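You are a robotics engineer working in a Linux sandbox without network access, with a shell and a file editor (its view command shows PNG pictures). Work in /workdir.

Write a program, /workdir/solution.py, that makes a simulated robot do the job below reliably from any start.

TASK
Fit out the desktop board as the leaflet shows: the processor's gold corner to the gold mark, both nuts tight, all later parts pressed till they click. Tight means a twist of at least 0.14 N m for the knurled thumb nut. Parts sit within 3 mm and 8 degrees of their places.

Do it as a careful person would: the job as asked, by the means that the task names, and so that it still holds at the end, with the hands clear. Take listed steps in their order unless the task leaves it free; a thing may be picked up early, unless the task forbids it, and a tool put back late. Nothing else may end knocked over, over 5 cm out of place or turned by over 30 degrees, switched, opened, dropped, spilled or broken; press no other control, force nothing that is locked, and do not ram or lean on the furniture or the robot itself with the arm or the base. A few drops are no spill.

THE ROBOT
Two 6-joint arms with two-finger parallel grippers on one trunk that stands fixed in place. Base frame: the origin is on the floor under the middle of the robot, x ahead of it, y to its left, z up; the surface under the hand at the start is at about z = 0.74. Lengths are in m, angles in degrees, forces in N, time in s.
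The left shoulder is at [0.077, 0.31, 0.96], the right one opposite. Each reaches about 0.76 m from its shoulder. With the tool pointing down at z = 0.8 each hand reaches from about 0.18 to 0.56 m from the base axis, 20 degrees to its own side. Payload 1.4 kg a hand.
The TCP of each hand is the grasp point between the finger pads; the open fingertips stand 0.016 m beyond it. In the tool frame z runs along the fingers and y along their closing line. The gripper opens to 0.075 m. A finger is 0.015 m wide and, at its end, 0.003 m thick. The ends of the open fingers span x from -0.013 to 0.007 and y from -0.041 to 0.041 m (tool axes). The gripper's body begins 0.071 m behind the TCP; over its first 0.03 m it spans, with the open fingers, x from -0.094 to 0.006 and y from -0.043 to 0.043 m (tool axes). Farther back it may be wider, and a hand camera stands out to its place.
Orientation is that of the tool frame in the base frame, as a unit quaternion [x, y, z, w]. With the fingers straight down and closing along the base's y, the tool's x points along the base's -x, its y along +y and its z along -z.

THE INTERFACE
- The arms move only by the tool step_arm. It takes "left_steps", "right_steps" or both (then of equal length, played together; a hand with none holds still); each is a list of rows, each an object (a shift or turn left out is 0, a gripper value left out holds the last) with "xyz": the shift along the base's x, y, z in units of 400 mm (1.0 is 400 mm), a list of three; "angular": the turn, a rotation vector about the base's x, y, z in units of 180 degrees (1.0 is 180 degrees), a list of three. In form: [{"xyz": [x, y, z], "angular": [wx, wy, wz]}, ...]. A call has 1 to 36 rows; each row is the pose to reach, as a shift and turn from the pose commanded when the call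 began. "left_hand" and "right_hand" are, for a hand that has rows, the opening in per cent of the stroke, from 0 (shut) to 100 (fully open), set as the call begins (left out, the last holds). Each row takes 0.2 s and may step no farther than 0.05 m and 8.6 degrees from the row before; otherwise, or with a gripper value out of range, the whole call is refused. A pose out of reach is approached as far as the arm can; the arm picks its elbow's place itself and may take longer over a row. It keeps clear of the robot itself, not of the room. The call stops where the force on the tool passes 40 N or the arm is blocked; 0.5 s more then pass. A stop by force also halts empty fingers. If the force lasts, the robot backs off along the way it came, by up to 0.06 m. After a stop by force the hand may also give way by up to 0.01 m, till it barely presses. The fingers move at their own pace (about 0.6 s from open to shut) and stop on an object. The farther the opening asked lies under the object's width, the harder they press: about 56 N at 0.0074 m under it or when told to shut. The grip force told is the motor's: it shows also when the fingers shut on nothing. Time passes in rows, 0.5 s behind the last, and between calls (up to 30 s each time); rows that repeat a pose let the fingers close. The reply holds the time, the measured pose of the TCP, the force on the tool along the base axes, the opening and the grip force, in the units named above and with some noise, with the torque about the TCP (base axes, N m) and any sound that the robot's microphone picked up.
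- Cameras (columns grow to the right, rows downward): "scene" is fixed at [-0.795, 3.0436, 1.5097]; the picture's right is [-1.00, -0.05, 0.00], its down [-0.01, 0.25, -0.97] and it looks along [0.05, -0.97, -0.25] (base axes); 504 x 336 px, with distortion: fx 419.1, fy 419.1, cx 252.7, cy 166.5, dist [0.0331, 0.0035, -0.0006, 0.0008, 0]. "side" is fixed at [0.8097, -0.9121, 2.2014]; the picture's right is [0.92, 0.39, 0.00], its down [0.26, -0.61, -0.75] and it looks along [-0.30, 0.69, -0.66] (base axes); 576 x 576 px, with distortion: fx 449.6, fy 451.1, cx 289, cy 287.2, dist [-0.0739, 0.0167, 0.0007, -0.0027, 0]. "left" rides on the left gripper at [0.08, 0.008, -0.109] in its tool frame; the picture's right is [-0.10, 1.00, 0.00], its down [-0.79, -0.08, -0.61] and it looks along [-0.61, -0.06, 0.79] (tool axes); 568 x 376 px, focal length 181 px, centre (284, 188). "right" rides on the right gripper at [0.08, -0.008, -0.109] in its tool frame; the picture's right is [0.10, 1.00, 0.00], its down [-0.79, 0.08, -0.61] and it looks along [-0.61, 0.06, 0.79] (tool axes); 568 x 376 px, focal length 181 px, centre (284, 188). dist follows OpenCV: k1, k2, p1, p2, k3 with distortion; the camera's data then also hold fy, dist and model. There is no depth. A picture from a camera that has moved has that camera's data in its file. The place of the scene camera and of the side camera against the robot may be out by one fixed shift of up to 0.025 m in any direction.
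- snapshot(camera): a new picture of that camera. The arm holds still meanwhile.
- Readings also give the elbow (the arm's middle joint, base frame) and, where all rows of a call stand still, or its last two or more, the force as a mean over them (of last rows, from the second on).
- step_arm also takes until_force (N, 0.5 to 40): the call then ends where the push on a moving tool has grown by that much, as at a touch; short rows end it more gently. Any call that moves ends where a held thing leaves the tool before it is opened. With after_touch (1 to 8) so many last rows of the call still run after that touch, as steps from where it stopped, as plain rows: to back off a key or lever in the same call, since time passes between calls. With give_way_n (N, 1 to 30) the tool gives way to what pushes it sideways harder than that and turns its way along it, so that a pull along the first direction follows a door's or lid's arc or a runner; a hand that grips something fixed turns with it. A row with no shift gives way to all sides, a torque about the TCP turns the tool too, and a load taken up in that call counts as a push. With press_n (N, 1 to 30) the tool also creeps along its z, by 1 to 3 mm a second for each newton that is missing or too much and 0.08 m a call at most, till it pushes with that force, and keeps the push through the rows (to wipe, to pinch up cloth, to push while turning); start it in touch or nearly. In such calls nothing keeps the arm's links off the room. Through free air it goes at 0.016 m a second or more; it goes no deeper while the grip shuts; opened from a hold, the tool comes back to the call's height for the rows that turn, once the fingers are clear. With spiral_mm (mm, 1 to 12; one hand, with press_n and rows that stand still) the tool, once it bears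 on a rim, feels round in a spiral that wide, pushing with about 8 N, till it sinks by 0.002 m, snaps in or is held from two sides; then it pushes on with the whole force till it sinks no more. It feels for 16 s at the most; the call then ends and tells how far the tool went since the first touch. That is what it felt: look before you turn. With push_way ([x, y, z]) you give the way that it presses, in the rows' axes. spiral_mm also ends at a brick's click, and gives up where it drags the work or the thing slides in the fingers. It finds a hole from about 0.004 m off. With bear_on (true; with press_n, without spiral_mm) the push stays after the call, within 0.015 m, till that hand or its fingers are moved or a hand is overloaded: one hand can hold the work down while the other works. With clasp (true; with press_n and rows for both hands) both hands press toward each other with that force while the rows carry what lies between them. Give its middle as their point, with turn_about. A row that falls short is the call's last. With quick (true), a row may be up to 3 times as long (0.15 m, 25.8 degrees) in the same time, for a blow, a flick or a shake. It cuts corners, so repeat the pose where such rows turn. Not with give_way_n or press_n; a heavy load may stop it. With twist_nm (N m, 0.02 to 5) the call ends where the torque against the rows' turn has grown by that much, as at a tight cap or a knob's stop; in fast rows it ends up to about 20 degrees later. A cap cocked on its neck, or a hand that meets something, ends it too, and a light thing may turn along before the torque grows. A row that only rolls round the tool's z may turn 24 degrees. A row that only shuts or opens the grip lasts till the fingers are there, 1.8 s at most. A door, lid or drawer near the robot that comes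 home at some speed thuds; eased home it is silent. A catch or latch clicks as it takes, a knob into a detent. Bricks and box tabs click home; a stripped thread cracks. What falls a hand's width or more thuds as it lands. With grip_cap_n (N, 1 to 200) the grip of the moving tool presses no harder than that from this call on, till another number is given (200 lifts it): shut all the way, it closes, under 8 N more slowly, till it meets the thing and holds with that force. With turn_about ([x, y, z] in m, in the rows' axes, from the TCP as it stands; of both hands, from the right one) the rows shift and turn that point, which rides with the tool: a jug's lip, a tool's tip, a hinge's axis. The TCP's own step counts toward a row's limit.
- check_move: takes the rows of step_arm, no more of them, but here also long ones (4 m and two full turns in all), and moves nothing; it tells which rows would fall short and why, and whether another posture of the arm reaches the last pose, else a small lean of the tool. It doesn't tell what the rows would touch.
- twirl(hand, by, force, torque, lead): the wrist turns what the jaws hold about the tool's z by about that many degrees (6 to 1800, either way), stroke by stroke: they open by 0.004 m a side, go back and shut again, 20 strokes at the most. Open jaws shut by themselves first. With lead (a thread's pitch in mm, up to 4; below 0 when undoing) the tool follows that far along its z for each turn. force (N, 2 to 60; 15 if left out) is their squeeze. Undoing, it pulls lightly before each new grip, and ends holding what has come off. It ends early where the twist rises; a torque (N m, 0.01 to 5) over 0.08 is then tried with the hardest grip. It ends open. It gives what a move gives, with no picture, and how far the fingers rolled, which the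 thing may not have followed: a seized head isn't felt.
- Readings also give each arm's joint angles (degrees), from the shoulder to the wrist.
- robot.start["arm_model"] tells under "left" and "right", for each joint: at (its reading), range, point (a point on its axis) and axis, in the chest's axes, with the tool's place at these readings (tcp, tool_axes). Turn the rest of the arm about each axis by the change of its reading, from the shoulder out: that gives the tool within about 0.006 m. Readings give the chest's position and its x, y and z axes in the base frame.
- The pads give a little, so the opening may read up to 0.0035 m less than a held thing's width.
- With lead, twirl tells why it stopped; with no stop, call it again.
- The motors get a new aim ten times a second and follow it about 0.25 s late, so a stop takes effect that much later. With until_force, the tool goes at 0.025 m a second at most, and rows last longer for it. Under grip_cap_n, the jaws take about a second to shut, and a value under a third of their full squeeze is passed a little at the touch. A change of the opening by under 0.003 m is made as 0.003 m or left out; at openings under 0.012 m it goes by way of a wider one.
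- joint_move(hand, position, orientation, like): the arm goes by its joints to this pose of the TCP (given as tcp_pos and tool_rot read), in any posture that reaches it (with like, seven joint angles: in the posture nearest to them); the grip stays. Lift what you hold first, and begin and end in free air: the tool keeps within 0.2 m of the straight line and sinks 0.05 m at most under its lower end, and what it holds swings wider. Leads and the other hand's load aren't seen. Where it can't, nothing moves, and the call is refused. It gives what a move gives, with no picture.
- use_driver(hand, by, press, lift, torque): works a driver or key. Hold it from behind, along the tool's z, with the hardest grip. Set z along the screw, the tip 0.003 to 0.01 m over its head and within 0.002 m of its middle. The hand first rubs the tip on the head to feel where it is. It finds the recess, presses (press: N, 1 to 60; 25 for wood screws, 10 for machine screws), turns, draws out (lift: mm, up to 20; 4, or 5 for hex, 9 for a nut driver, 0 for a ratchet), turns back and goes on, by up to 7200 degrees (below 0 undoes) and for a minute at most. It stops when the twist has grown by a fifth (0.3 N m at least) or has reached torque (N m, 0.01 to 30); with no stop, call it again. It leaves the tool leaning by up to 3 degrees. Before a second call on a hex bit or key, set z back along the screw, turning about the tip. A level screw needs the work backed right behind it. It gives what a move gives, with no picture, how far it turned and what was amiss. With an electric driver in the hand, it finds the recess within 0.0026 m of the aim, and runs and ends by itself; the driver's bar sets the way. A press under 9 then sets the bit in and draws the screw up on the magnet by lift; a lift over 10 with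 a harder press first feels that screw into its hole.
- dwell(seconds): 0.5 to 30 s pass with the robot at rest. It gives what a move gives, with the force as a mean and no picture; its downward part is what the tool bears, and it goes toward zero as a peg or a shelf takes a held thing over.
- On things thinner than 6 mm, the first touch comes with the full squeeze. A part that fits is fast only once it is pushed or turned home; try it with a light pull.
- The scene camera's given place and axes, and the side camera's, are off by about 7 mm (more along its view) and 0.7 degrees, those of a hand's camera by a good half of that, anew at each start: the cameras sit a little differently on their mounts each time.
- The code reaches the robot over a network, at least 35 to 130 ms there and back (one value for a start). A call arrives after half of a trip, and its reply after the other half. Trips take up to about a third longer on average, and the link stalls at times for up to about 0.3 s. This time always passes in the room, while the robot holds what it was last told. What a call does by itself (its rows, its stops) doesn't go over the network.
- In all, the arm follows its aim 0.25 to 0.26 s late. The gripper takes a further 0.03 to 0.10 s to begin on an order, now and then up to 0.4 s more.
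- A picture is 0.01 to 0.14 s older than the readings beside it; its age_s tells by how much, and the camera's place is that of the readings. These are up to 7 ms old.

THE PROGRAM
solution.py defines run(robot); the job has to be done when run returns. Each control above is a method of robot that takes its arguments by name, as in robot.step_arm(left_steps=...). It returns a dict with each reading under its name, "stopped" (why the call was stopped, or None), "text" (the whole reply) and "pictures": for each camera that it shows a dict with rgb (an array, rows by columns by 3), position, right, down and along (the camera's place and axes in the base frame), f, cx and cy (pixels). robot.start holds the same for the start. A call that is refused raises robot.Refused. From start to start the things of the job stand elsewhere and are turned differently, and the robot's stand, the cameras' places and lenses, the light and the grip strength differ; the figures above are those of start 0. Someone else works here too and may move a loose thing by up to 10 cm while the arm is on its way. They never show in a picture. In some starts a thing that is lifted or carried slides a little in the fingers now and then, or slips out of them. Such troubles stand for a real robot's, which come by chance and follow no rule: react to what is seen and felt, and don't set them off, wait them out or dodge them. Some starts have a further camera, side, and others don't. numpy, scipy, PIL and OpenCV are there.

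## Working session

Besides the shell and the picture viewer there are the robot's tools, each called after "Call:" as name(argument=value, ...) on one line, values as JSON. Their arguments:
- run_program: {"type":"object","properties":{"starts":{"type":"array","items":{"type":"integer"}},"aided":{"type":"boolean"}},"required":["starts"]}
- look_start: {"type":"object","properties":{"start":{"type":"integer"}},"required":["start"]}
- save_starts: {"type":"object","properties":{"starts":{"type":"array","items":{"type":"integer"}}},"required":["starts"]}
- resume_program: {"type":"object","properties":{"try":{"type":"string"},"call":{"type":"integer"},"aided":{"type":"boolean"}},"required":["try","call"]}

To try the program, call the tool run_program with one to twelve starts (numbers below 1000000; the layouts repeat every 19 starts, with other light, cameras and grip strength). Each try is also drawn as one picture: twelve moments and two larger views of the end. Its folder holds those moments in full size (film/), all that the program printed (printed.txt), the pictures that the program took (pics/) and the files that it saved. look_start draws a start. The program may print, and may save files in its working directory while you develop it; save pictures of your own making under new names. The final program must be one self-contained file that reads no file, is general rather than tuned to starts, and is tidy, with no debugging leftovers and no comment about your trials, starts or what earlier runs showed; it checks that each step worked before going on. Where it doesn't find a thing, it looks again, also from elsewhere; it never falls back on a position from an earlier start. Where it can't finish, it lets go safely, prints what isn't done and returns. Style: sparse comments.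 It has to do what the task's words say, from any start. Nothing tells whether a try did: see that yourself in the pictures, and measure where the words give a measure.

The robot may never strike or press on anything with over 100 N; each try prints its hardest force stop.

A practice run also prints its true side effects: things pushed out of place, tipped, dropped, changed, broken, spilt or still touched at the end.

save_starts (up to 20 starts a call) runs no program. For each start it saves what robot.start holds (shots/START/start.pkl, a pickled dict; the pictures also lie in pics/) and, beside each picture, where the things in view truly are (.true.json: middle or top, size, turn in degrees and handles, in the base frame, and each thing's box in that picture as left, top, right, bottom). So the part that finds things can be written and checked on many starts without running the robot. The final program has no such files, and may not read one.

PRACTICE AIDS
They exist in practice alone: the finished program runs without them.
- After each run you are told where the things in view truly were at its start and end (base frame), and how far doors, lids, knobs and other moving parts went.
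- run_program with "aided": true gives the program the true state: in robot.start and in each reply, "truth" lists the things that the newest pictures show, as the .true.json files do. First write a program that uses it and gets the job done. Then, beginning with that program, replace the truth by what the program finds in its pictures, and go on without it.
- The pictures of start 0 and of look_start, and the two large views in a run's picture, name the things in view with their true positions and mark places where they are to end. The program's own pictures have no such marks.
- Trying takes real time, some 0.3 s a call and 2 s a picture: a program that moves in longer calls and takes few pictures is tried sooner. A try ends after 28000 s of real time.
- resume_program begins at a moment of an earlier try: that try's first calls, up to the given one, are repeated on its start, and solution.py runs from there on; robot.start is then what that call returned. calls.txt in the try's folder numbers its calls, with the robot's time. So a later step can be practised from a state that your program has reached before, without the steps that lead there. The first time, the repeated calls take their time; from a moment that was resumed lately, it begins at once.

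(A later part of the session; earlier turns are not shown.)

```bash
cd /workdir && cat src/i_kinds.py src/j_scene.py
```

```text
# ---------------------------------------------------------------- the leaflet

RESTS = {'up': np.eye(3), 'front': ry(-np.pi / 2), 'back': ry(np.pi / 2), 'left': rx(-np.pi / 2), 'right': rx(np.pi / 2),
         'down': rx(np.pi)}


HOMES = {'memory stick': (0, (-75.5, 33.8, 6), (-75.5, 80.3, 6)), 'video card': (0, (144.5, -6.5, 6)), 'clock cell': (0, (78.4, -81.8, 5)),
         'processor': (1, (-36, 67, 12.7)), 'socket frame': (1, (-29, -60, 12.7)), 'stick drive': (1, (43, 51.5, 12.7)),
         'drive heat sink': (1, (47, -59, 12.7))}


DIAGONALS = [(1, 2, angle) for angle in (-35, -25, 25, 35)]
LEANS, JUST_INSIDE = (-26, -18, -10, 0, 10, 18, 26), 0.0034


class Kind:
    """A kind of part. turns: how often it fits in a full turn. entry: its height over the seat at the first touch.

    Its rests are named after the side that lies below, the usual ones before the bar. body: its shape for grasps.
    skews: slanted grasps that hold it. plain: its look without fine ribs. tab: which of its solids can be pinched alone.
    leans: the angles at which it may be let go just inside its seat, for a press to bring it home.
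    shown: what can be seen of it in its foam. A broad part lies flat in its seat."""

    def __init__(self, name, solids, seats, turns, entry, rests, body=None, skews=(), plain=None, tab=None, leans=(), shown=None):
        self.name, self.model, self.turns, self.entry = name, Model(solids), turns, entry * MM
        self.seats = [pose(p=np.array(seat) * MM) for seat in seats]
        self.skin, self.radius = Skin(self.model), norm(self.model.high - self.model.middle)
        self.rests = {name: RESTS[name] for name in rests.replace('|', '').split()}
        self.clicks = name not in ('processor', 'socket frame', 'cooler', 'thumb nut')
        self.stop = 0.005 if name == 'thumb nut' else 0
        sole = np.ptp(self.model.corners[self.model.corners[:, 2] < self.model.low[2] + MM], axis=0)[:2]
        self.broad, self.foot = sole.min() > 0.0138, sole.max() / 2 * bool(turns)
        self.at_home = Kind(name, shown, seats, turns, entry, rests) if shown else self
        self.usual = rests.split('|')[0].split()
        stands = sole.min() > 0.0115
        self.steady = ['up'] * int(stands) + [rest for rest in self.usual if rest != 'up'] or list(self.rests)[1:]
        self.body, self.skews = body or [solid for solid in solids if solid.hard], skews
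        self.plain, self.tab = Model(plain) if plain else self.model, tab and solids[tab]
        self.twins = pose(rz(np.arange(turns or 24) * 2 * np.pi / (turns or 24)))
        tipped = [pose(ry(a), (-0.0017 * np.sin(a), 0, self.model.high[0] * abs(np.sin(a)) + self.entry - JUST_INSIDE)) @ self.twins
                  for a in np.radians(leans)]
        self.seatings = np.vstack([self.twins] + tipped)
        self.hull = np.vstack([solid.corners for solid in self.body] + [self.skin.points[::4]])

    def apart(self, A, B):
        """The distance and the angle between two poses, as far as they can be told apart."""
        turned = A[:3, :3].T @ B[:3, :3]
        cosine = (np.einsum('nij,ij->n', self.twins[:, :3, :3], turned).max() - 1) / 2 if self.turns else turned[2, 2]
        return norm(apply(A, self.model.middle) - apply(B, self.model.middle)), np.arccos(np.clip(cosine, -1, 1))

    def lying(self, rest, yaw, at):
        """Poses on a rest, with the part's middle over the given points and its lowest corner on their level."""
        R = RESTS[rest]
        drop = ((self.model.corners - self.model.middle) @ R[2]).min()
        R = rz(yaw) @ R
        return pose(R, at - drop * Z - R @ self.model.middle)


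def leaflet():
    return [
        [Kind('processor', processor(), [(*SOCKET, 3)], 1, 2.7, 'up |', [box(40, 40, (0, 7), SILVER)])],
        [Kind('socket frame', socket_frame(), [(*SOCKET, 0)], 2, 5.7, 'up |', [box(74, 58, (0, 8), RED)])],
        [Kind('cooler', cooler(), [(*SOCKET, 10)], 2, 17.5, 'up | front')],
        [Kind('thumb nut', nut(), [(*at, 17) for at in STUDS], 0, 14.5, 'up | front down')],
        [Kind('fan', fan(), [(*SOCKET, 40)], 4, 3.5, 'up | down')],
        [Kind('square heat sink', square_sink(), [(62, 38, 1.5)], 4, 2.5, 'up | front down', [box(36, 36, (0, 15), GOLD)]),
         Kind('long heat sink', long_sink(), [(-109, 18, 1), (-109, -48, 1)], 2, 2.5, 'front | up down', [box(14, 56, (0, 24), GREY)],
              plain=long_sink_outline())],
        [Kind('clock cell', cell(), [(18, 50, 1)], 2, 7.5, 'up | front', shown=cell_top()),
         Kind('stick drive', drive(), [(14, -20, 2)], 1, 7, 'up |', leans=LEANS)],
        [Kind('drive heat sink', drive_sink(), [(14, -20, 5.5)], 2, 3.5, 'up | front', leans=LEANS)],
        [Kind('memory stick', memory(), [(-42, 86, 1.5), (-42, 106, 1.5)], 1, 4.5, 'up | left right')],
        [Kind('security module', security(), [(104, 66, 1.2)], 2, 5, 'front | up left down', None, DIAGONALS),
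         Kind('buzzer', buzzer(), [(104, 102, 1)], 0, 3.3, 'front | up down'),
         Kind('start button', start_button(), [(62, 98, 1.2)], 2, 5, 'front | up left down', None, DIAGONALS),
         Kind('wireless module', wireless(), [(58, -14, 1.2)], 2, 5, 'front | up left', None, DIAGONALS)],
        [Kind('network card', network_card(), [(54, -70, 1.2)], 1, 5, 'front | back up', tab=3)],
        [Kind('video card', video_card(), [(108, -50, 1.2)], 1, 5, 'up | front back', tab=2)]]


class Part:
    """One part: its pose, if known. Its state is home, loose, held, astray on the board, or seated."""

    def __init__(self, kind, number):
        self.kind, self.model, homes = kind, kind.model, HOMES.get(kind.name)
        self.home, self.state = homes and (homes[0], homes[1 + number]), 'home' if homes else 'loose'
        self.T, self.last, self.trust, self.fast = None, None, 0, False
        self.seat, self.turns, self.presses, self.layings, self.decoys = kind.seats[number], 0, 0, 0, []

    def lose(self, place):
        self.T, self.last, self.state, self.trust = None, place, 'loose', 0

    @property
    def sight(self):
        return self.kind.at_home if self.state == 'home' else self.kind

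    @property
    def middle(self):
        return apply(self.T, self.model.middle)


# ---------------------------------------------------------------- what lies where

class Scene:
    def __init__(self, board, kinds, views):
        self.board, self.views = board, list(views)
        self.parts = [Part(kind, k) for kind in kinds for k in range(len(kind.seats))]
        self.yaws = np.arctan2(board[1, 0], board[0, 0]) + np.arange(-16, 16.1, 1) * DEG
        self.pads, self.walls = [], []
        self.find_ground()

    def things(self, but=()):
        return [(p.model, p.T) for p in self.parts if p.T is not None and p.state != 'held' and p not in but]

    def around(self, but=()):
        return [(BOARD, self.board)] + self.pads + self.things(but)

    def terrain(self, but=()):
        return Terrain(self.around(but) + self.walls)

    def loose(self, but):
        """The room beside the parts that a touch would shift or topple."""
        return Terrain(self.things([p for p in self.parts if p is but or p.state == 'seated']), 0)

    def covered(self, view):
        return view.blocked | outline_mask(view.camera, bodies_of([(BOARD, self.board)] + view.hand + self.walls), 1)

    def backdrop(self, view):
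        """The pixels that show the hand, the board or what is beyond the table."""
        if view.backdrop is None:
            sight = rays(view.camera, np.stack(np.indices((HEIGHT, WIDTH), np.float32)[::-1], -1))
            ground = view.camera[:3, 3] + sight * ((TABLE_Z - view.camera[2, 3]) / np.minimum(sight[..., 2:], -1e-6))
            ground = (ground - self.board[:3, 3]) @ self.board[:3, :2]
            within = lambda low, high: ((ground > low) & (ground < high)).all(-1)
            pads = outline_mask(view.camera, bodies_of(self.pads))
            rim = np.ones((5, 5))
            zones = (within(self.mat[0] - 0.008, self.mat[1] + 0.008) & (cv2.erode(pads, rim) == 0), cv2.dilate(pads, rim) > 0,
                     ~within(self.mat[0] + 0.008, self.mat[1] - 0.008) & (cv2.erode(pads, rim) == 0))
            view.strange = strangeness(view, zones)
            view.backdrop = self.covered(view) | ~within(*self.table)
        return view.backdrop

    def hider(self, but=()):
        bodies, masks = bodies_of(self.things(but)), {}

        def hidden(view):
            if view not in masks:
                masks[view] = self.backdrop(view) | outline_mask(view.camera, bodies, 1)
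            return masks[view]
        return hidden

    def grounds(self, views):
        """A chart of some views, with how much the mat, a pad and the bare table show at each place of it."""
        chart = Chart(views, TABLE_Z + 0.003, self.covered)
        seen = [tones(v.crop((0, 0, WIDTH, HEIGHT))) for v in views]
        mat, pink = [chart.blend([np.float32(likeness(s, colour * 0.9, 0.35, 0.2) > -4) for s in seen]) for colour in GROUNDS[:2]]
        return chart, mat, pink, [np.clip((-s[..., 2] - 0.135) / 0.06, -1, 1) for s in seen]

    def find_pad(self, k, views, grounds):
        """Finds the rack on the left or the pad on the right, and with it the parts that come on it."""
        (chart, mat, pink, wood), model = grounds, (RACK, PAD)[k]
        local = (chart.points - self.board[:3, 3]) @ self.board[:3, :2]
        inside = ((local > self.mat[0] - 0.012) & (local < self.mat[1] + 0.012)).all(-1) & ((local[..., 1] < 0) == k)
        votes = np.where(inside, pink, 0) - mat - np.maximum(chart.blend(wood), 0)
        guesses = [best_place(chart, votes, self.yaws, [(*np.c_[model.low, model.high][:2], 1)])] + [T for _, T in self.pads[k:k + 1]]
        covariance = spread(np.array([4, 4, 0.05]), np.array([0.05, 0.05, 1.5]))
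        clear = clearest(views, guesses[-1][:3, 3], 0.1, self.covered, 3)
        T = max((Fit(model, T, covariance, clear, lambda v: v.hand, (2, 1, 1)) for T in guesses), key=lambda f: f.share * f.count).T
        self.pads[k:k + 1] = [(model, T)]
        self.floor = Terrain([(BOARD, self.board)] + self.pads)
        for part in self.parts:
            if part.state == 'home' and part.home[0] == k:
                part.T = T @ pose(p=np.array(part.home[1]) * MM)

    def find_ground(self):
        """Finds the mat, the two pads on it and the leaflet behind."""
        chart, mat, _, wood = grounds = self.grounds(self.views)
        local = (chart.points - self.board[:3, 3]) @ self.board[:3, :2]
        on_mat = morph(mat > 0.6, cv2.MORPH_OPEN, 0.008) & (abs(local) < (0.3, 0.5)).all(-1)
        low, high = self.mat = np.percentile(local[on_mat], (0.3, 99.7), axis=0)
        for k in (0, 1):
            self.find_pad(k, self.views, grounds)
        bodies = bodies_of(self.things())
        votes = np.maximum(chart.blend(wood, [outline_mask(v.camera, bodies, 3) for v in self.views]), 2 * mat - 1)
        votes *= (local[..., 0] > 0.125) & (abs(local[..., 1]) < 0.36)
        edge = [((-0.012, 0.05), (-0.235, 0.235), 1), ((0, 0.05), (-0.21, 0.21), -1)]
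        self.walls.append((LEAFLET, best_place(chart, votes, self.yaws, edge)))
        self.table = low - (0.03, 0.03), high + (0.16, 0.012)
        self.on_table = ((local > self.table[0]) & (local < self.table[1])).all(-1)

    def level(self, places):
        return self.floor.height(places)

    def settle(self, kind, T):
        """Lets a part sink and tip till it rests on what lies under it."""
        for _ in range(2):
            points, middle = apply(T, kind.hull), apply(T, kind.model.middle)
            slopes = np.c_[np.ones(len(points)), (points - middle)[:, 1::-1] * (1, -1)]
            step = linprog((1, 0, 0), -slopes, points[:, 2] - self.level(points), bounds=[(None, None)] + [(-0.2, 0.2)] * 2).x
            T = pose(rotmat([*step[1:], 0]), middle + step[0] * Z) @ shifted(T, -middle)
        return T

    def search(self, kind, views, place, reach, hidden, most=1):
        """The likeliest poses of a part within reach of a place, each with its score and the share of it that agrees."""
        views = clearest(views, place, kind.radius, hidden, 3)
        match = Match(kind.skin, views, place, 1.5 * kind.radius + reach, hidden)
        step = max(0.004, kind.radius / 5)
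        offsets = np.arange(-int(reach / step), int(reach / step) + 1) * step
        at = place + np.array(list(itertools.product(offsets, offsets, [0])))
        at[:, 2] = np.minimum(self.level(at), TABLE_Z + 0.005)
        starts, odds, found = [], [], []
        for rest in kind.rests:
            turns = kind.turns if rest in ('up', 'down') else 1
            yaws = np.arange(0, 2 * np.pi / turns - 0.01, np.pi / 8) if turns else np.zeros(1)
            poses = kind.lying(rest, yaws[:, None], at)
            score = match.rate(poses.reshape(-1, 4, 4))[0].reshape(len(yaws), -1)
            best = np.argsort(-score.max(1))[:4 + 2 * most]
            starts.append(poses[best, score.argmax(1)[best]])
            odds += [1 if rest in kind.usual else 0.8] * len(best)
        poses, scores = match.climb(np.vstack(starts), step / 2, np.pi / 16)
        for k in np.argsort(-scores * odds):
            if len(found) < most and all(kind.apart(poses[k], f[0])[1] > 25 * DEG for f in found):
                (score,), (area,) = match.rate(poses[[k]])
                (wider,), (wide_area,) = match.rate(poses[[k]], 1.35)
                score = (score - max(0, wider - score + 0.2 * (wide_area - area))) * odds[k]
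                found.append((poses[k], score, score / (area + 0.05 * kind.radius ** 2)))
        return found

    def blobs(self, views, hidden):
        """The places on the table that show something unknown, each with its size, and how well each place is seen."""
        chart = Chart(views, TABLE_Z + 0.01, hidden)
        strange = chart.blend([v.strange for v in views]) * self.on_table
        return peaks(blur(strange, 1) > 0.45, chart, 0.0022, 0.009), chart

    def unexplained(self, views):
        """The places on the mat that show something unknown, or that no view shows well."""
        found, chart = self.blobs(views, self.hider())
        local = (chart.points - self.board[:3, 3]) @ self.board[:3, :2]
        free = self.terrain().height(chart.points) < TABLE_Z + 0.012
        unseen = (chart.seen < 0.08) & free & ((local > self.mat[0]) & (local < self.mat[1])).all(-1) & (abs(local) > 0.13).any(-1)
        gaps = peaks(unseen, chart, 0.007, 0.06)
        return [place for place, size in found if size > 0.004][:5] + [place for place, _ in gaps][:4]

    def review(self, views, but):
        """Checks the loose parts that these views show well, and gives up those that have been moved."""
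        moved_parts = []
        for part in self.parts:
            if views and part is not but and part.state == 'loose' and part.T is not None:
                hidden, view = self.hider([part]), views[0]
                if sharpness(view, part.middle) > 0.4 and in_sight(view, apply(part.T, part.kind.hull), hidden(view)).all():
                    if self.search(part.kind, views, part.middle, 0.006, hidden)[0][2] < 0.1:
                        moved_parts.append(part)
        for part in moved_parts:
            note('gone', part.kind.name, part.middle)
            part.lose(part.middle)

    def find_missing(self, views, least=0.15):
        if views and any(part.T is None for part in self.parts):
            self.find([part for part in self.parts if part.T is None], views, least)

    def find(self, parts, views, least=0.15):
        """Looks for parts all over the table. What explains the most is taken first."""
        for part in parts:
            part.T, part.trust = None, 0
        hidden, found = self.hider(), []
        for place, size in self.blobs(views, hidden)[0]:
            for kind in {p.kind: 0 for p in parts}:
                sizes = np.sort(kind.model.high - kind.model.low)
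                if size > 0.12 * sizes[1]:
                    found.append((kind, *self.search(kind, views, place, 0.005 + 0.25 * kind.radius, hidden)[0], None))
        while found:
            best = max(found, key=lambda f: f[2] * max(f[3], 0))
            found = [f for f in found if f is not best]
            kind, T, score, share, judged = best
            place = apply(T, kind.model.middle)
            waiting = [p for p in parts if p.kind is kind and p.T is None and all(norm(place - d) > 0.012 for d in p.decoys)]
            if share < least or not waiting:
                continue
            if judged is hidden:
                waiting[0].T, waiting[0].trust = T, share
                hidden = self.hider()
            elif all(norm(place - p.middle) > 0.4 * (kind.radius + p.kind.radius) or p.state == 'held'
                     for p in self.parts if p.T is not None):
                found.append((kind, *self.search(kind, views, place, 0.004, hidden)[0], hidden))
```

```bash
cd /workdir && cat src/k_grasp.py src/l_plan.py
```

```text
# ---------------------------------------------------------------- ways to hold a part

ANCHOR = np.array([-1, 0, 12]) * MM
WIDEST = 0.0695


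def lack(value, enough):
    return np.maximum(1 - value / enough, 0) ** 2


def finger_face():
    """Points of a finger's inner face as x, setback and z. The pad's come first, then a guard around it."""
    pad = [(x, 0, z) for z in np.arange(13.6, -9, -2) for x in np.arange(4.5, -8, -2.4)]
    guard = [(x, 1.3, z) for z in np.arange(17, -13, -5) for x in (8, 0.88 * z - 23)] + [(x, 1.3, 17) for x in (-4, 0, 4)]
    guard += [(x, 1.3 - 0.05 * (z + 12), z) for z in np.arange(-12, -60, -9) for x in np.linspace(7, 0.88 * z - 22, 5)]
    return np.array(pad + guard) * MM, len(pad)


def anchors(low, high, narrow):
    """Places for the fingertip on a face: along its middle lines, at its corners and along its long edges."""
    insets = np.array([-1, 1.5, 4, 7, 12]) * MM
    middle, half = (low + high) / 2, (high - low) / 2
    steps = [[s * (h - inset) for inset in insets if inset < h - MM for s in (1, -1)] * (not thin)
             for h, thin in zip(half, narrow)]
    places = [(0, 0)] + [(u, 0) for u in steps[0]] + [(0, v) for v in steps[1]]
    places += [(u, v) for u in steps[0][2:8] for v in steps[1][2:8] if abs(half[0] - abs(u) - half[1] + abs(v)) < MM]
    for k in (0, 1):
        if half[k] > 0.025:
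            places += [(along, across)[::1 - 2 * k] for along in half[k] * np.array([-0.6, 0.6]) for across in steps[1 - k][2::]]
    return middle + np.array(places)


class Grasps:
    """Poses of a part in the tool frame, each with the fingers' distance, a cost, and how much farther they may open."""

    def __init__(self, G, width, cost, play):
        self.G, self.width, self.cost, self.play = G, width, cost, play

    def __getitem__(self, index):
        return Grasps(self.G[index], self.width[index], self.cost[index], self.play[index])

    def __len__(self):
        return len(self.cost)

    def shun(self, G):
        """Makes the grasps dear that are like one that failed."""
        alike = (self.G[:, :3, :3] * G[:3, :3]).sum((1, 2)) > 1 + 2 * np.cos(22 * DEG)
        self.cost = self.cost + 4 * alike * (norm(apply(self.G @ inv(G), ANCHOR) - ANCHOR) < 0.012)

    def leaning(self, angle):
        """Deep grasps on a standing card's top edge, come at aslant. The card swings square as the fingers shut."""
        at = apply(inv(self.G), ANCHOR - 0.005 * Z)
        fits = (abs(self.G[:, 1, 0]) > 0.99) & (self.G[:, 2, 2] < -0.85) & (abs(at[:, 2] - 0.057) < 0.004)
        swing = pose(ry(angle), at - at @ ry(angle).T)
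        return Grasps(self.G @ swing, self.width + 0.03 * abs(angle), np.where(fits, self.cost + 1 + abs(angle), np.inf), self.play)


def tools_on(solid, axis, skews=()):
    """Sets of the tool's poses with the fingers on both sides of a solid, each with its extra cost."""
    low, high, across = solid.corners.min(0), solid.corners.max(0), [(axis + 1) % 3, (axis + 2) % 3]
    round_about = np.argmax(abs(solid.normals[-1])) if len(solid.corners) > 16 else None
    spots = anchors(low[across], high[across], [round_about not in (None, axis, k) for k in across])
    places = np.tile((low + high) / 2, (len(spots), 1))
    places[:, across] = spots
    square = np.roll(np.eye(3), axis - 1, 0) @ ry(np.arange(0, 360, 5) * DEG)
    square = np.vstack([square, square @ rz(np.pi)])
    for about, skew in [(0, 0)] + [s[1:] for s in skews if s[0] == axis]:
        R = turn(about, skew * DEG) @ (square[square[:, 2, 2] < -0.2] if skew else square)
        yield pose(R[:, None], places - (R @ ANCHOR)[:, None]).reshape(-1, 4, 4), 1.2 * bool(skew)


def grasps_of(kind):
    found = [close_on(kind, kind.body, batch, extra) for axis in np.flatnonzero(np.ptp(kind.body[0].corners, axis=0) < WIDEST)
             for tools, extra in tools_on(kind.body[0], axis, kind.skews) for batch in np.array_split(tools, 1 + len(tools) // 2000)]
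    if kind.tab:
        G, width, cost, _ = close_on(kind, [kind.tab], *next(tools_on(kind.tab, 1)))
        guarded = np.vstack([FINGER_BALLS + shift for shift in MM * np.array([(2, 0, 1.5, 0), (-2, 0, 1.5, 0)])])
        play, free = np.zeros(len(G)), np.arange(len(G))
        for slack in np.arange(0.004, 0.0161, 0.001):
            points = np.float32(apply(inv(G[free]), opened(guarded, width.min() + slack)[:, :3]))
            for solid in kind.body:
                if solid is not kind.tab:
                    beside = (points @ np.float32(solid.normals.T) > np.float32(solid.offsets + 0.0003)).any(-1).all(-1)
                    points, free = points[beside], free[beside]
            play[free] = slack
        found.append([a[play > 0.0045] for a in (G, width, cost + 0.5 + 2 * lack(play, 0.012), play)])
    return Grasps(*[np.concatenate(a) for a in zip(*found)])


def close_on(kind, solids, tools, extra):
    """Shuts the fingers from poses in the part's frame, and keeps the grasps that hold."""
    face, pads = finger_face()
    origins, way = np.float32(apply(tools, face * (1, 0, 1))), np.float32(tools[:, :3, 1])
    sides = np.full((2,) + origins.shape[:2], -1, np.float32)
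    for solid in solids:
        slope = (way @ np.float32(solid.normals.T) + np.float32(1e-7)).T[..., None]
        crossings = np.moveaxis(np.float32(solid.offsets) - origins @ np.float32(solid.normals.T), -1, 0) / slope
        ends = np.where(slope > 0, crossings, 1).min(0), np.where(slope < 0, -crossings, 1).min(0)
        np.maximum(sides, np.array(ends) - np.float32(face[:, 1]), out=sides, where=ends[0] + ends[1] > 0)
    stops = sides.max(2)
    touch = (sides[..., :pads] > stops[..., None] - 0.001) & (stops[..., None] > -1)
    count, width = touch.sum(2), stops.sum(0)
    spots = touch @ face[:pads] / np.maximum(count, 1)[..., None]
    slant = (norm(spots[0] - spots[1]) - 0.002) / np.maximum(width, MM)
    G = inv(shifted(tools, way * (stops[0] - stops[1])[:, None] / 2))
    depth = np.minimum(0.0146 - face[:pads, 2], np.minimum(0.009 - face[:pads, 0], face[:pads, 0] + 0.012))
    hold = np.minimum((touch * depth).max(2).min(0), 0.007)
    keep = (count.min(0) >= 4) & (hold > 0.0025) & (slant < 0.5) & (width < WIDEST)
    G, width, spots = G[keep], width[keep], spots.mean(0)[keep]
    lever = norm((apply(G, kind.model.middle) - spots) * (1, 0, 1))
    cost = extra + 10 / count.min(0)[keep] + ((0.007 - hold[keep]) / 0.003) ** 2 + lever / 0.04 + 2 * np.maximum(slant[keep], 0)
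    outline = np.vstack([kind.model.corners[::1 + len(kind.model.corners) // 60], kind.skin.points[::12]])
    keep = hand_distance(apply(G, outline), width[:, None])[1].min(1) > 0.004
    return G[keep], width[keep], cost[keep], np.minimum(0.075 - width[keep], 0.016)


# ---------------------------------------------------------------- planning

PICKING, HANDING, LETTING_GO = 0.008, 0.012, 0.005
STAND_OFF, HAND_OVER, LAYING = 0.05, 2.5, 1.0


def meeting_poses(side):
    """Poses of the giving hand in the air between the two arms."""
    draw = np.random.default_rng(0).uniform
    q = draw((-58, 0, -45, -70, -70, -110), (-20, 60, 50, 75, 70, 110), (120000, 6)) * DEG * (SIDE[side], 1, 1, 1, 1, 1)
    T = fk(side, q)
    return T[(abs(T[:, :3, 3] - (0.39, 0, 0.93)) < (0.08, 0.1, 0.08)).all(1) & (T[:, 2, 2] < 0.35)][:5000]


MEETINGS = {side: meeting_poses(side) for side in SIDE}


def in_view(kind, load, eyes, hands, terrain=None):
    """For each camera's place, the share of a part that it sees past some hands, given as pose and opening."""
    marks, normals = apply(load, kind.skin.points[::7]), kind.skin.normals[::7] @ load[:3, :3].T
    back = eyes[:, None] - marks
    ray = marks[:, None] + back[:, :, None] * np.geomspace(0.02, 0.8, 14)[:, None]
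    free = np.all([np.minimum(*hand_distance(apply(inv(tool), ray), opening)).min(2) > 0 for tool, opening in hands], 0)
    if terrain is not None:
        free &= (ray[..., 2] > terrain.height(ray)).all(2)
    facing = np.maximum((back * normals).sum(2) / norm(back) / norm(normals), 0)
    return (facing * free).mean(1) / np.maximum(facing.mean(1), np.sqrt(0.25 * facing.mean(1)))


def rate_holds(cal, side, grasps, poses, terrain, slack, loose=None, slant=0.55):
    """The cost of holding the part at each pose in each grasp.

    In a seat the fingertips need room both ways: opened, and squeezed into the part's outline."""
    cost = np.full((len(poses), len(grasps)), np.inf, np.float32)
    upward = np.float32(poses[:, 2, :3]) @ np.float32(grasps.G[:, 1:3, :3]).transpose(1, 2, 0)
    pairs = np.argwhere((upward[1] < 0.05) & (abs(upward[0]) < slant))
    for at, held in [batch.T for batch in np.array_split(pairs, 1 + len(pairs) // 6000)]:
        tools, width = poses[at] @ inv(grasps.G[held]), grasps.width[held]
        room = cal.reach(side, tools)[1]
        ok = np.flatnonzero(room > 0.5 * DEG)
        gaps = [width[ok] + slack] + [np.maximum(width[ok] - 0.003, 0)] * (slack == LETTING_GO)
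        tips = np.min([terrain.clearance(shifted(tools[ok], 0.0012 * Z), opened(FINGER_BALLS[:40], gap)) for gap in gaps], 0)
        ok, tips = ok[tips >= 0], tips[tips >= 0]
        fingers = opened(FINGER_BALLS, width[ok] + slack)
        near = terrain.clearance(shifted(tools[ok], 0.003 * Z), fingers)
        far = np.minimum(terrain.clearance(tools[ok], BODY_BALLS), terrain.clearance(tools[ok], opened(SLIDER_BALLS, width[ok] + slack)))
        total = 2 * lack(room[ok], 9 * DEG) + 2 * lack(near, 0.006) + 2 * lack(far, 0.016) + 0.6 * (1 + tools[ok, 2, 2])
        total += 6 * lack(room[ok], 3.5 * DEG)
        if slack == LETTING_GO:
            eye = (tools[ok] @ cal.mount(side))[:, 2, 3] - poses[at[ok], 2, 3]
            total += 3 * lack(tips, 0.0038) + 3 * lack(near, 0.004) + 3 * lack(eye, 0.09)
        if loose is not None:
            total += 8 * lack(np.minimum(loose.clearance(tools[ok], fingers), loose.clearance(tools[ok], BODY_BALLS) - 0.006), 0.013)
        cost[at[ok], held[ok]] = np.where((near > -0.0007) & (far > 0.003), total, np.inf)
    return cost


def rate_stations(*arguments, extra=0):
    """For each grasp the cost of holding the part at the best of some poses, and which pose that is."""
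    cost = rate_holds(*arguments) + np.reshape(extra, (-1, 1))
    return cost.min(0), cost.argmin(0)


def rate_seats(cal, side, grasps, seats, terrain):
    lean, short = norm(seats[:, 2, :2] - seats[0, 2, :2]), norm(seats[:, :3, 3] - seats[0, :3, 3]) > 0
    return rate_stations(cal, side, grasps, seats, terrain, LETTING_GO, extra=1.5 * short + 10 * lean)


def hands_apart(first, second):
    """The least distance between two hands that hold one part, with a discount on that of their bodies."""
    gaps = []
    for one, other in ((first, second), (second, first)):
        M = np.float32(one.G @ inv(other.G))
        balls = [opened(FINGER_BALLS[:12], other.width), opened(FINGER_BALLS[::3], other.width + HANDING),
                 opened(FINGER_BALLS[1::3], other.width + HANDING), opened(SLIDER_BALLS[::3], other.width + HANDING)]
        width = np.float32(one.width)[:, None]
        fingers, body = hand_distance(apply(M, np.float32(np.concatenate(balls, 1)[..., :3])), width, HANDING)
        bodies = np.minimum(*hand_distance(apply(M, np.float32(BODY_BALLS[::2, :3])), width, HANDING)) - BODY_BALLS[::2, 3]
        gaps += [fingers.min(1), body.min(1) / 2.5, bodies.min(1) / 2.5]
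    return np.min(gaps, 0)


def rate_pairs(first, second):
    facing = (first.G[:, 2, :3] * second.G[:, 2, :3]).sum(1)
    cost, ok = np.full(len(facing), np.inf), np.flatnonzero(facing < 0.55)
    if len(ok):
        gap = hands_apart(first[ok], second[ok])
        cost[ok] = np.where(gap > 0.0022, HAND_OVER + 6 * lack(gap, 0.007) + 2 * np.maximum(facing[ok], 0), np.inf)
    return cost


def varied(cost, most):
    """Some of the cheaper choices, not all alike."""
    noisy = cost - 0.7 * np.random.default_rng(0).gumbel(size=len(cost))
    chosen = np.union1d(np.argsort(noisy)[:most], np.argsort(cost)[:most // 10])
    return chosen[np.isfinite(cost[chosen])]


class Step:
    """A grasp of one arm and what comes next: the seat, a meeting at which the other arm takes over, or a rest on the mat."""

    def __init__(self, side, grasp, cost, meeting=None, taker=None, rest=None):
        self.side, self.grasp, self.cost, self.meeting, self.taker, self.rest = side, grasp, cost, meeting, taker, rest


class Planner:
    """Finds the grasps by which a part gets to its seat: one, or more with hand-overs in the air or a rest on the mat."""

    def __init__(self, cal, scene, part, grasps):
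        self.cal, self.scene, self.part, self.kind, self.grasps = cal, scene, part, part.kind, grasps
        self.seats, self.terrain, self.loose = scene.board @ part.seat @ part.kind.seatings, scene.terrain([part]), scene.loose(part)
        self.ends = {side: rate_seats(cal, side, grasps, self.seats, self.terrain)[0] + grasps.cost for side in SIDE}
        self.relays, self.rests = {}, None

    def spots(self, pitch):
        """Level places on the mat and the rack."""
        scene, terrain = self.scene, self.terrain
        spots = apply(scene.board, np.array(list(itertools.product(*[np.arange(*b, pitch) for b in scene.mat.T], [0]))))
        spots[:, 2] = terrain.height(spots)
        level = terrain.height(spots, -3) < np.minimum(spots[:, 2], TABLE_Z + 0.006) + 0.001
        return spots[level & (spots[:, 0] > 0.33) & ((spots[:, 2] < TABLE_Z + 0.002) | (spots[:, 1] > scene.board[1, 3]))]

    def free(self, poses):
        """Those poses at which the part lies clear of everything."""
        outline = apply(poses, self.kind.hull[::3])
        return poses[(self.terrain.height(outline, 4).max(1) < outline[..., 2].min(1) + 0.002) & (self.loose.height(outline, 7).max(1) == 0)]

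    def resting(self):
        """Poses on the mat from which a hand can take the part straight to its seat, each with the cost of that."""
        if self.rests is None:
            spots, chance, found = self.spots(0.02), np.random.default_rng(self.part.layings), []
            spots = spots[(self.terrain.height(spots, -1) < TABLE_Z + 0.012) & (spots[:, 0] < 0.62) & (abs(spots[:, 1]) < 0.42)]
            for rest in self.kind.steady:
                poses = self.kind.lying(rest, chance.uniform(0, 2 * np.pi, (12, len(spots))), spots).reshape(-1, 4, 4)
                poses = chance.permutation(self.free(poses))[:700]
                cost = np.full(len(poses), np.inf)
                for side, chosen in [(side, varied(self.ends[side], 100)) for side in SIDE]:
                    holds = rate_holds(self.cal, side, self.grasps[chosen], poses, self.terrain, PICKING, self.loose)
                    cost = np.minimum(cost, (holds + self.ends[side][chosen]).min(1, initial=np.inf))
                found.append((poses[varied(cost, 35)], cost[varied(cost, 35)]))
            self.rests = [np.concatenate(a) for a in zip(*found)]
        return self.rests

    def takers(self, side, relayed):
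        """Grasps with the cost of all that follows them: the seating, or else one more hand-over."""
        if not relayed:
            chosen = varied(self.ends[side], 250)
            return self.grasps[chosen], self.ends[side][chosen]
        if side not in self.relays:
            middle, last = varied(self.grasps.cost, 300), varied(self.ends[OTHER[side]], 70)
            i, j = np.indices((len(middle), len(last))).reshape(2, -1)
            cost = rate_pairs(self.grasps[middle[i]], self.grasps[last[j]]) + self.ends[OTHER[side]][last[j]]
            cost = cost.reshape(len(middle), -1).min(1, initial=np.inf) + self.grasps.cost[middle] + 1
            self.relays[side] = self.grasps[middle], cost
        return self.relays[side]

    def meeting(self, side, given, taken):
        """The cost of the best pose in the air for a hand-over, and the giver's pose there."""
        givers, across = MEETINGS[side], given.G[0] @ inv(taken.G[0])
        ready = across @ pose(p=-STAND_OFF * Z)
        eye = (ready @ self.cal.mount(OTHER[side]))[None, :3, 3]
        seen = in_view(self.kind, given.G[0], eye, [(np.eye(4), given.width[0]), (ready, taken.width[0] + HANDING)])[0]
        if seen < 0.25:
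            return np.inf, None
        takers = givers @ across
        qa, qb = self.cal.reach(side, givers), self.cal.reach(OTHER[side], takers)
        back = pose(p=-STAND_OFF * Z)
        backed = self.cal.reach(OTHER[side], takers @ back)[1], self.cal.reach(side, givers @ back)[1] + 3 * DEG
        room = np.min([qa[1], qb[1], *backed, 72 * DEG - abs(qb[0][:, 0])], 0)
        cost = 2 * lack(room, 35 * DEG) + 0.3 * (2 + givers[:, 2, 2] + takers[:, 2, 2]) + abs(givers[:, 2, 3] - 0.87) * 4
        cost += 5 * lack(seen, 0.8) + 3 * lack(np.minimum(givers[:, 0, 3], takers[:, 0, 3]) - 0.28, 0.1)
        ok = np.argsort(np.where(room > 7 * DEG, cost, np.inf))[:min(120, (room > 7 * DEG).sum())]
        links = link_balls(side, qa[0][ok]), link_balls(OTHER[side], qb[0][ok])
        gaps = [norm(links[0][:, :, None] - links[1][:, None]).min((1, 2)) - 2 * LINK_RADIUS]
        for tools, balls in ((givers[ok], links[1]), (takers[ok], links[0])):
            gaps += [np.minimum(*hand_distance(apply(inv(tools), balls), 0.075)).min(1) - LINK_RADIUS,
                     self.terrain.clearance(shifted(tools, -0.01 * Z), hand_balls(0.075)),
                     self.terrain.clearance(tools @ back @ pose(p=-0.015 * Z), BODY_BALLS)]
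        ok = ok[np.min(gaps, 0) > 0.02]
        return (cost[ok[0]], givers[ok[0]]) if len(ok) else (np.inf, None)

    def best(self, starts):
        """The best first step. starts: for each arm the grasps it can begin with, their costs, and those of seating."""
        best = Step(None, None, np.inf)
        for side, (grasps, cost, seating) in starts.items():
            k = np.argmin(cost + seating)
            if cost[k] + seating[k] < best.cost:
                best = Step(side, grasps[[k]], cost[k] + seating[k])
        least, passing = min(ends.min() for ends in self.ends.values()), 4 * (self.kind.name == 'buzzer') + 1.5 * (self.kind.radius < 0.02)
        for side, (grasps, cost, _) in starts.items():
            before = cost + LAYING + 3 * self.part.layings
            if before.min() + least + 1.5 < best.cost:
                best = self.laying(side, grasps[varied(before, 150)], before[varied(before, 150)], best)
        for relayed in (False, True):
            for side, (grasps, cost, _) in starts.items():
                before = cost + passing * (1 + relayed)
                if before.min() + (HAND_OVER + 1.5) * (1 + relayed) < best.cost:
                    chosen = varied(before, 250)
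                    best = self.handing(side, grasps[chosen], before[chosen], *self.takers(OTHER[side], relayed), best)
        return best

    def laying(self, side, grasps, before, best):
        poses, after = self.resting()
        total = rate_holds(self.cal, side, grasps, shifted(poses, 0.002 * Z), self.terrain, PICKING, self.loose) + after[:, None] + before
        if total.min(initial=np.inf) >= best.cost:
            return best
        at, k = np.unravel_index(total.argmin(), total.shape)
        return Step(side, grasps[[k]], total[at, k], rest=poses[at])

    def handing(self, side, givers, before, takers, after, best):
        total = (before[:, None] + after).ravel()
        order = np.argsort(total)[:np.isfinite(total).sum()]
        for first in range(0, len(order), 2500):
            batch = order[first:first + 2500]
            if total[batch[0]] + HAND_OVER + 1 > best.cost:
                break
            i, j = np.divmod(batch, len(after))
            cost = total[batch] + rate_pairs(givers[i], takers[j])
            for k in varied(cost, 10):
                if cost[k] + 0.6 < best.cost:
                    extra, meeting = self.meeting(side, givers[i[[k]]], takers[j[[k]]])
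                    if cost[k] + extra < best.cost:
                        best = Step(side, givers[i[[k]]], cost[k] + extra, meeting, takers[j[[k]]])
        return best
```

```bash
cd /workdir && cat src/m_hand.py
```

```text
# ---------------------------------------------------------------- moving a hand

SHUT, SHOULDER = 0.00005, np.eye(6)[1]


class Stuck(Exception):
    """A step can't be finished."""


class Slipped(Exception):
    """A part has left the fingers."""

    def __init__(self, hand):
        super().__init__()
        self.hand = hand


class Hand(Arm):
    """An arm with its gripper, camera and load, in true terms."""

    RUN = DEG * np.array([1.2, 2.5, 2.2, 2.2, 2, 2])
    SIGNS = np.array(list(itertools.product((1, -1), repeat=6)))
    ROOM = 0.018

    def __init__(self, robot, side, cal):
        super().__init__(robot, side)
        self.cal, self.part, self.grasp, self.board = cal, None, None, None
        self.droop, self.runs, self.cast = np.zeros(6), 0, np.ones(3)
        self.parking = ik(side, pose(pointing(35 * SIDE[side] * DEG), (0.27, 0.45 * SIDE[side], 0.98)))[0]

    @property
    def tool(self):
        return self.cal.tool(self.side, self.q, self.lag)

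    def tools(self, path):
        """Roughly the tool's poses along a path of readings."""
        error = self.cal.error(self.side, path[len(path) // 2])
        return shifted(fk(self.side, path + error), self.cal.base(self.side))

    @property
    def load(self):
        """The pose of the held part."""
        return self.tool @ self.grasp.G[0]

    def balls(self, opening=None):
        balls = hand_balls(self.opening if opening is None else opening)
        if self.part is None:
            return balls
        return np.vstack([balls, np.pad(apply(self.grasp.G[0], self.part.kind.hull), ((0, 0), (0, 1)))])

    def room(self, path, terrain, opening=None, berth=0.015):
        """The distance from things and, less a berth, from the other arm, along a path of readings."""
        if len(path) > 500:
            return np.concatenate([self.room(half, terrain, opening, berth) for half in np.array_split(path, 2)])
        tools, balls, other = self.tools(path), self.balls(opening), self.other
        links = np.pad(link_balls(self.side, path), ((0, 0), (0, 0), (0, 1)), constant_values=LINK_RADIUS)
        own = np.concatenate([np.dstack([apply(tools, balls[::3, :3]), np.tile(balls[::3, 3], (len(path), 1))]), links], 1)
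        gaps = np.minimum(np.minimum(*hand_distance(apply(inv(other.tool), own[..., :3]), other.opening)),
                          norm(own[..., None, :3] - link_balls(other.side, other.q)).min(-1) - LINK_RADIUS)
        if other.part is not None:
            gaps = np.minimum(gaps, norm(own[..., None, :3] - apply(other.tool, other.balls()[-60::3, :3])).min(-1))
        mast = norm(own[..., :2]) - own[..., 3] - 0.09
        return np.min([terrain.headroom(tools, balls), (gaps - own[..., 3]).min(1) - berth, mast.min(1)], 0)

    def play(self, path, opening=None, **options):
        reply = super().play(path, opening, **options)
        if self.part is not None and opening is None and (self.opening < SHUT or 'left the' in (reply['stopped'] or '')):
            raise Slipped(self)
        return reply

    def follow(self, aims, pace=1.0, **options):
        path = [self.aim]
        for aim in np.clip(aims, LOW - 1.5 * DEG, HIGH + 1.5 * DEG):
            path += self.ramp(path[-1], aim, pace)
        if abs(path[-1] - path[-2]).max() > 4 * DEG:
            path[-1:] = path[-2] + np.outer((0.6, 0.9, 1), path[-1] - path[-2])
        return self.play(path[1:], **options)

    def drive(self, aims, **options):
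        """Goes through some aims. The other hand makes way if it is idle and the robot finds it too near."""
        reply, other = self.follow(aims, **options), self.other
        if 'other arm' in reply['text'] and self.part is not None and other.part is None:
            away = (shoulder(other.side) - other.tool[:3, 3]) * (1, 1, 0)
            other.follow(other.ahead(other.line(other.tool, shifted(other.tool, 0.03 * away / norm(away) + 0.02 * Z), 0.012)))
            reply = self.follow(aims[-1:], **options)
        return reply

    def ahead(self, path):
        """The aims that lead the joints along a path against their friction."""
        sag, band = friction(self.side, path[0])
        pull, aims = np.clip((self.aim - self.q - self.droop - sag) / band, -1, 1), []
        for before, q in zip(path, path[1:]):
            pull = np.where(abs(q - before) < 0.02 * DEG, pull, np.sign(q - before))
            aims.append(self.aim_for(q, pull))
        return aims

    def aim_for(self, q, pull=0):
        sag, band = friction(self.side, q)
        return q + self.droop + sag + pull * band

    def line(self, start, end, step):
        """Readings along the straight way between two poses."""
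        change = difference(end, start)
        shares = np.linspace(0, 1, 2 + int(max(norm(change[:3]) / step, norm(change[3:]) / (5 * DEG))))
        poses = np.array([moved(start, change * share) for share in shares])
        path = self.cal.reach(self.side, poses)[0]
        fixes = [self.cal.readings(self.side, poses[k]) - path[k] for k in (0, -1)]
        return path + fixes[0] + np.outer(shares, fixes[1] - fixes[0])

    def glide(self, T, step=0.008, **options):
        path = self.line(self.tool, T, step)
        path[0] = self.q
        return self.drive(self.ahead(path), **options)

    def way_up(self, q, terrain, opening):
        """Readings from q upward to where the hand is well clear of everything."""
        start = self.tools(q[None])[0]
        for lean in (0, 0.5, 1.5):
            inward = (shoulder(self.side) - start[:3, 3]) * (1, 1, 0)
            path, reach = self.cal.reach(self.side, shifted(start, np.outer(np.arange(12) * 0.015, Z + lean * inward)))
            path += q - path[0]
            clear = terrain.headroom(self.tools(path), self.balls(opening)) > self.ROOM + 0.002
            if clear.any() and (reach[1:clear.argmax() + 1] > 0).all():
                return path[:clear.argmax() + 1]
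        return path[:3]

    def route(self, start, goal, terrain, opening, detour):
        """Readings from start to goal that keep clear, by way of others if need be."""
        def free(a, b):
            path = np.linspace(a, b, 3 + int(abs(b - a) @ (0.55, 0.55, 0.4, 0.25, 0.25, 0.15) / 0.02))
            return self.room(path, terrain, opening).min() > needed

        needed = min(self.ROOM, self.room(np.array([start, goal]), terrain, opening).min() - 0.002)
        if not detour and free(start, goal):
            return [start, goal]
        chance = np.random.default_rng(detour)
        rise = DEG * np.array([0, -22, 8, 0, 0, 0])
        for size in np.linspace(0.2, 3, 70):
            shake = chance.normal(size=(2, 6)) * DEG * (8, 5, 8, 10, 10, 15) * size
            ends = [start + (goal - start) * share for share in np.sort(chance.uniform(-0.1, 1.1, 2))]
            vias = np.clip(ends + rise * min(size, 1.3) + shake, np.maximum(LOW, -115 * DEG) + 8 * DEG, HIGH - 8 * DEG)
            if self.room(vias, terrain, opening).min() > needed and free(start, vias[0]) and free(vias[1], goal) and free(*vias):
                return [start, *vias, goal]
        raise Stuck('the %s arm finds no free way' % self.side)

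    def travel(self, goal, terrain, opening=None):
        """Goes to a pose, or to joint readings, over everything on the way. Where the robot balks, it tries a slow detour."""
        goal = goal if goal.ndim == 1 else self.cal.readings(self.side, goal)
        self.board = None
        for detour in range(3):
            widest, self.droop, self.runs = max(self.opening, opening or 0), np.zeros(6), 0
            up, down = self.way_up(self.q, terrain, self.opening), self.way_up(goal, terrain, widest)[::-1]
            across = self.route(up[-1], down[0], terrain, widest, detour)
            aims = self.ahead([*up, *across[1:], *down[1:]])
            if opening is not None and len(up) > 1:
                self.drive(aims[:len(up) - 1], rest=0)
                aims = aims[len(up) - 1:]
            reply = self.drive(aims, opening=opening, rest=4, pace=1 / (1 + detour))
            if self.adrift:
                self.stay()
            if not reply['stopped'] or 'out of reach' in reply['text'] and abs(self.q - goal).max() < 7 * DEG:
                return
            if 'out of reach' not in reply['text'] and detour:
                break
        raise Stuck('the %s arm met something on its way' % self.side)

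    def park(self, terrain):
        if abs(self.q - self.parking).max() > 8 * DEG:
            self.travel(self.parking, terrain)

    def run_in(self, T, terrain, way=-Z, length=0.0):
        """Comes to a pose along a way. Each joint takes a run at it, since short moves stick."""
        if self.adrift:
            self.stay()
            self.droop, self.runs = np.zeros(6), 0
        path = self.line(shifted(T, -way * length), T, 0.004)
        moving = abs(path[-1] - path[0]) > 1 * DEG
        path[:, ~moving] = path[-1, ~moving]
        trend = self.cal.readings(self.side, T) - self.cal.readings(self.side, shifted(T, -way * max(length, 0.01)))
        signs = self.SIGNS[((self.SIGNS * trend > 0) | ~(moving | (np.arange(6) == 1) & (way[2] < -0.9))).all(1)]
        runs = signs * np.maximum(self.RUN - abs(path[-1] - path[0]), 0.3 * self.RUN)
        tools = self.tools((path[0] - runs[:, None] * np.array([0.3, 0.6, 1])[:, None]).reshape(-1, 6))
        room = terrain.clearance(tools, self.balls()).reshape(len(runs), 3)
        back = tools[2::3, :3, 3] - T[:3, 3]
        cost = norm(np.cross(back, way)) + 0.5 * back @ way - 4 * np.minimum(room - (0.002, 0.004, 0.006), 0).sum(1)
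        best = np.argmin(cost + (path[0, 2] - runs[:, 2] < LOW[2]))
        path += self.cal.readings(self.side, T, signs[best]) - path[-1]
        start = path[0] - runs[best]
        path = [*np.linspace(start, path[0], 5)[1:], *path[1:][:100 * bool(length)]]
        self.drive(self.ahead([self.q, start - runs[best] * 0.2]) * 2 + [self.aim_for(q, signs[best]) for q in path], rest=3)
        note('run', self.side, path[-1], self.q, signs[best], self.aim, self.part and self.part.kind.name)
        self.runs, self.adrift = self.runs + 1, self.adrift or abs(self.droop).max() > 1.9 * DEG
        self.droop = np.clip(self.droop + np.clip(path[-1] - self.q, -1.5 * DEG, 1.5 * DEG) / min(self.runs + 1, 4), -2 * DEG, 2 * DEG)

    def bearing(self, force, point, q, pull=0):
        """The aim with which the arm, at the readings q, bears down on a point with a force."""
        return self.aim_for(q, pull) - force * jacobian(self.side, q, point)[2] / STIFFNESS

    def push(self, point, *stages):
        """Bears down lightly. Each stage gives a force and the readings at which it is meant."""
        aims = [self.aim]
        for force, q in stages:
            aims += list(aims[-1] + np.outer((0.35, 0.7, 1, 1), self.bearing(force, point, q, SHOULDER) - aims[-1]))
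        self.drive(aims[1:-1])

    def press(self, forces, point, q, clicks):
        """Presses harder and harder till there has been a click, each time briefly, as the joints may not lag for long."""
        for force in forces:
            if self.clicks == clicks:
                hard, light = np.clip([self.bearing(f, point, q, SHOULDER) for f in (force, 5)], LOW - 1.5 * DEG, HIGH + 1.5 * DEG)
                reply = self.play(self.ramp(self.aim, hard, 2.8) + [hard] * 2 + self.ramp(hard, light, 2.8), rest=1, quick=True)
                note('push', force, self.clicks - clicks)
                if reply['stopped']:
                    self.push(point, (5, q))

    def relax(self, point):
        """Takes the force off but for a light touch."""
        self.drive(np.linspace(self.aim, self.bearing(3, point, self.q), 4)[1:])

    def sink(self, height, point):
        """Lowers a point with the shoulder alone, which leaves the other joints as they are. It aims beyond, lest it stick."""
        start, goal = self.q, self.q - SHOULDER * height / jacobian(self.side, self.q, point)[2, 1]
        self.drive([self.aim_for(q, SHOULDER * pull) for q, pull in zip(np.linspace(self.q, goal, 5)[1:], (1.1, 1.25, 1.4, 1.55))])
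        note('sink', '%.2f %.2f %.2f' % ((goal - start)[1] / DEG, (self.q - start)[1] / DEG, friction(self.side, goal)[1][1] / DEG))
        return goal

    def grip(self, opening, **options):
        self.play([self.aim], opening=opening, **options)

    def shut(self):
        """Closes the fingers. Tells whether they press on something."""
        for _ in range(3):
            self.grip(0)
            if self.reply[self.side + '_finger_force'] > 15:
                return self.opening > SHUT
        return False

    def look(self):
        view, other = self.picture(), self.other
        view.other = other.tool, other.opening, link_balls(other.side, other.q)
        self.frame(view)
        return view

    def frame(self, view):
        """Places a picture's camera by the present calibration, and masks what it shows of the arms."""
        view.doubt = self.cal.predict(view)
        if view.board is not None:
            view.camera = self.cal.board @ inv(view.board)
            view.tool = view.camera @ inv(self.cal.mount(self.side))
        tool, opening, links = view.other
        view.hand = [(fingers(view.opening), view.tool), (fingers(opening), tool)]
        corners = 0.04 * np.array(list(itertools.product((-1, 1), repeat=3)))
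        bodies = bodies_of([(palm(opening), tool), (CAMERA_CASE, tool)]) + [centre + corners for centre in links]
        bodies = [body for body in bodies if apply(inv(view.camera), body)[:, 2].min() > 0]
        view.blocked = outline_mask(view.camera, bodies + bodies_of([(palm(view.opening), view.tool)]), 3)
        balance(view, self.cast, self.cal.board)
        self.cast = view.gain
```

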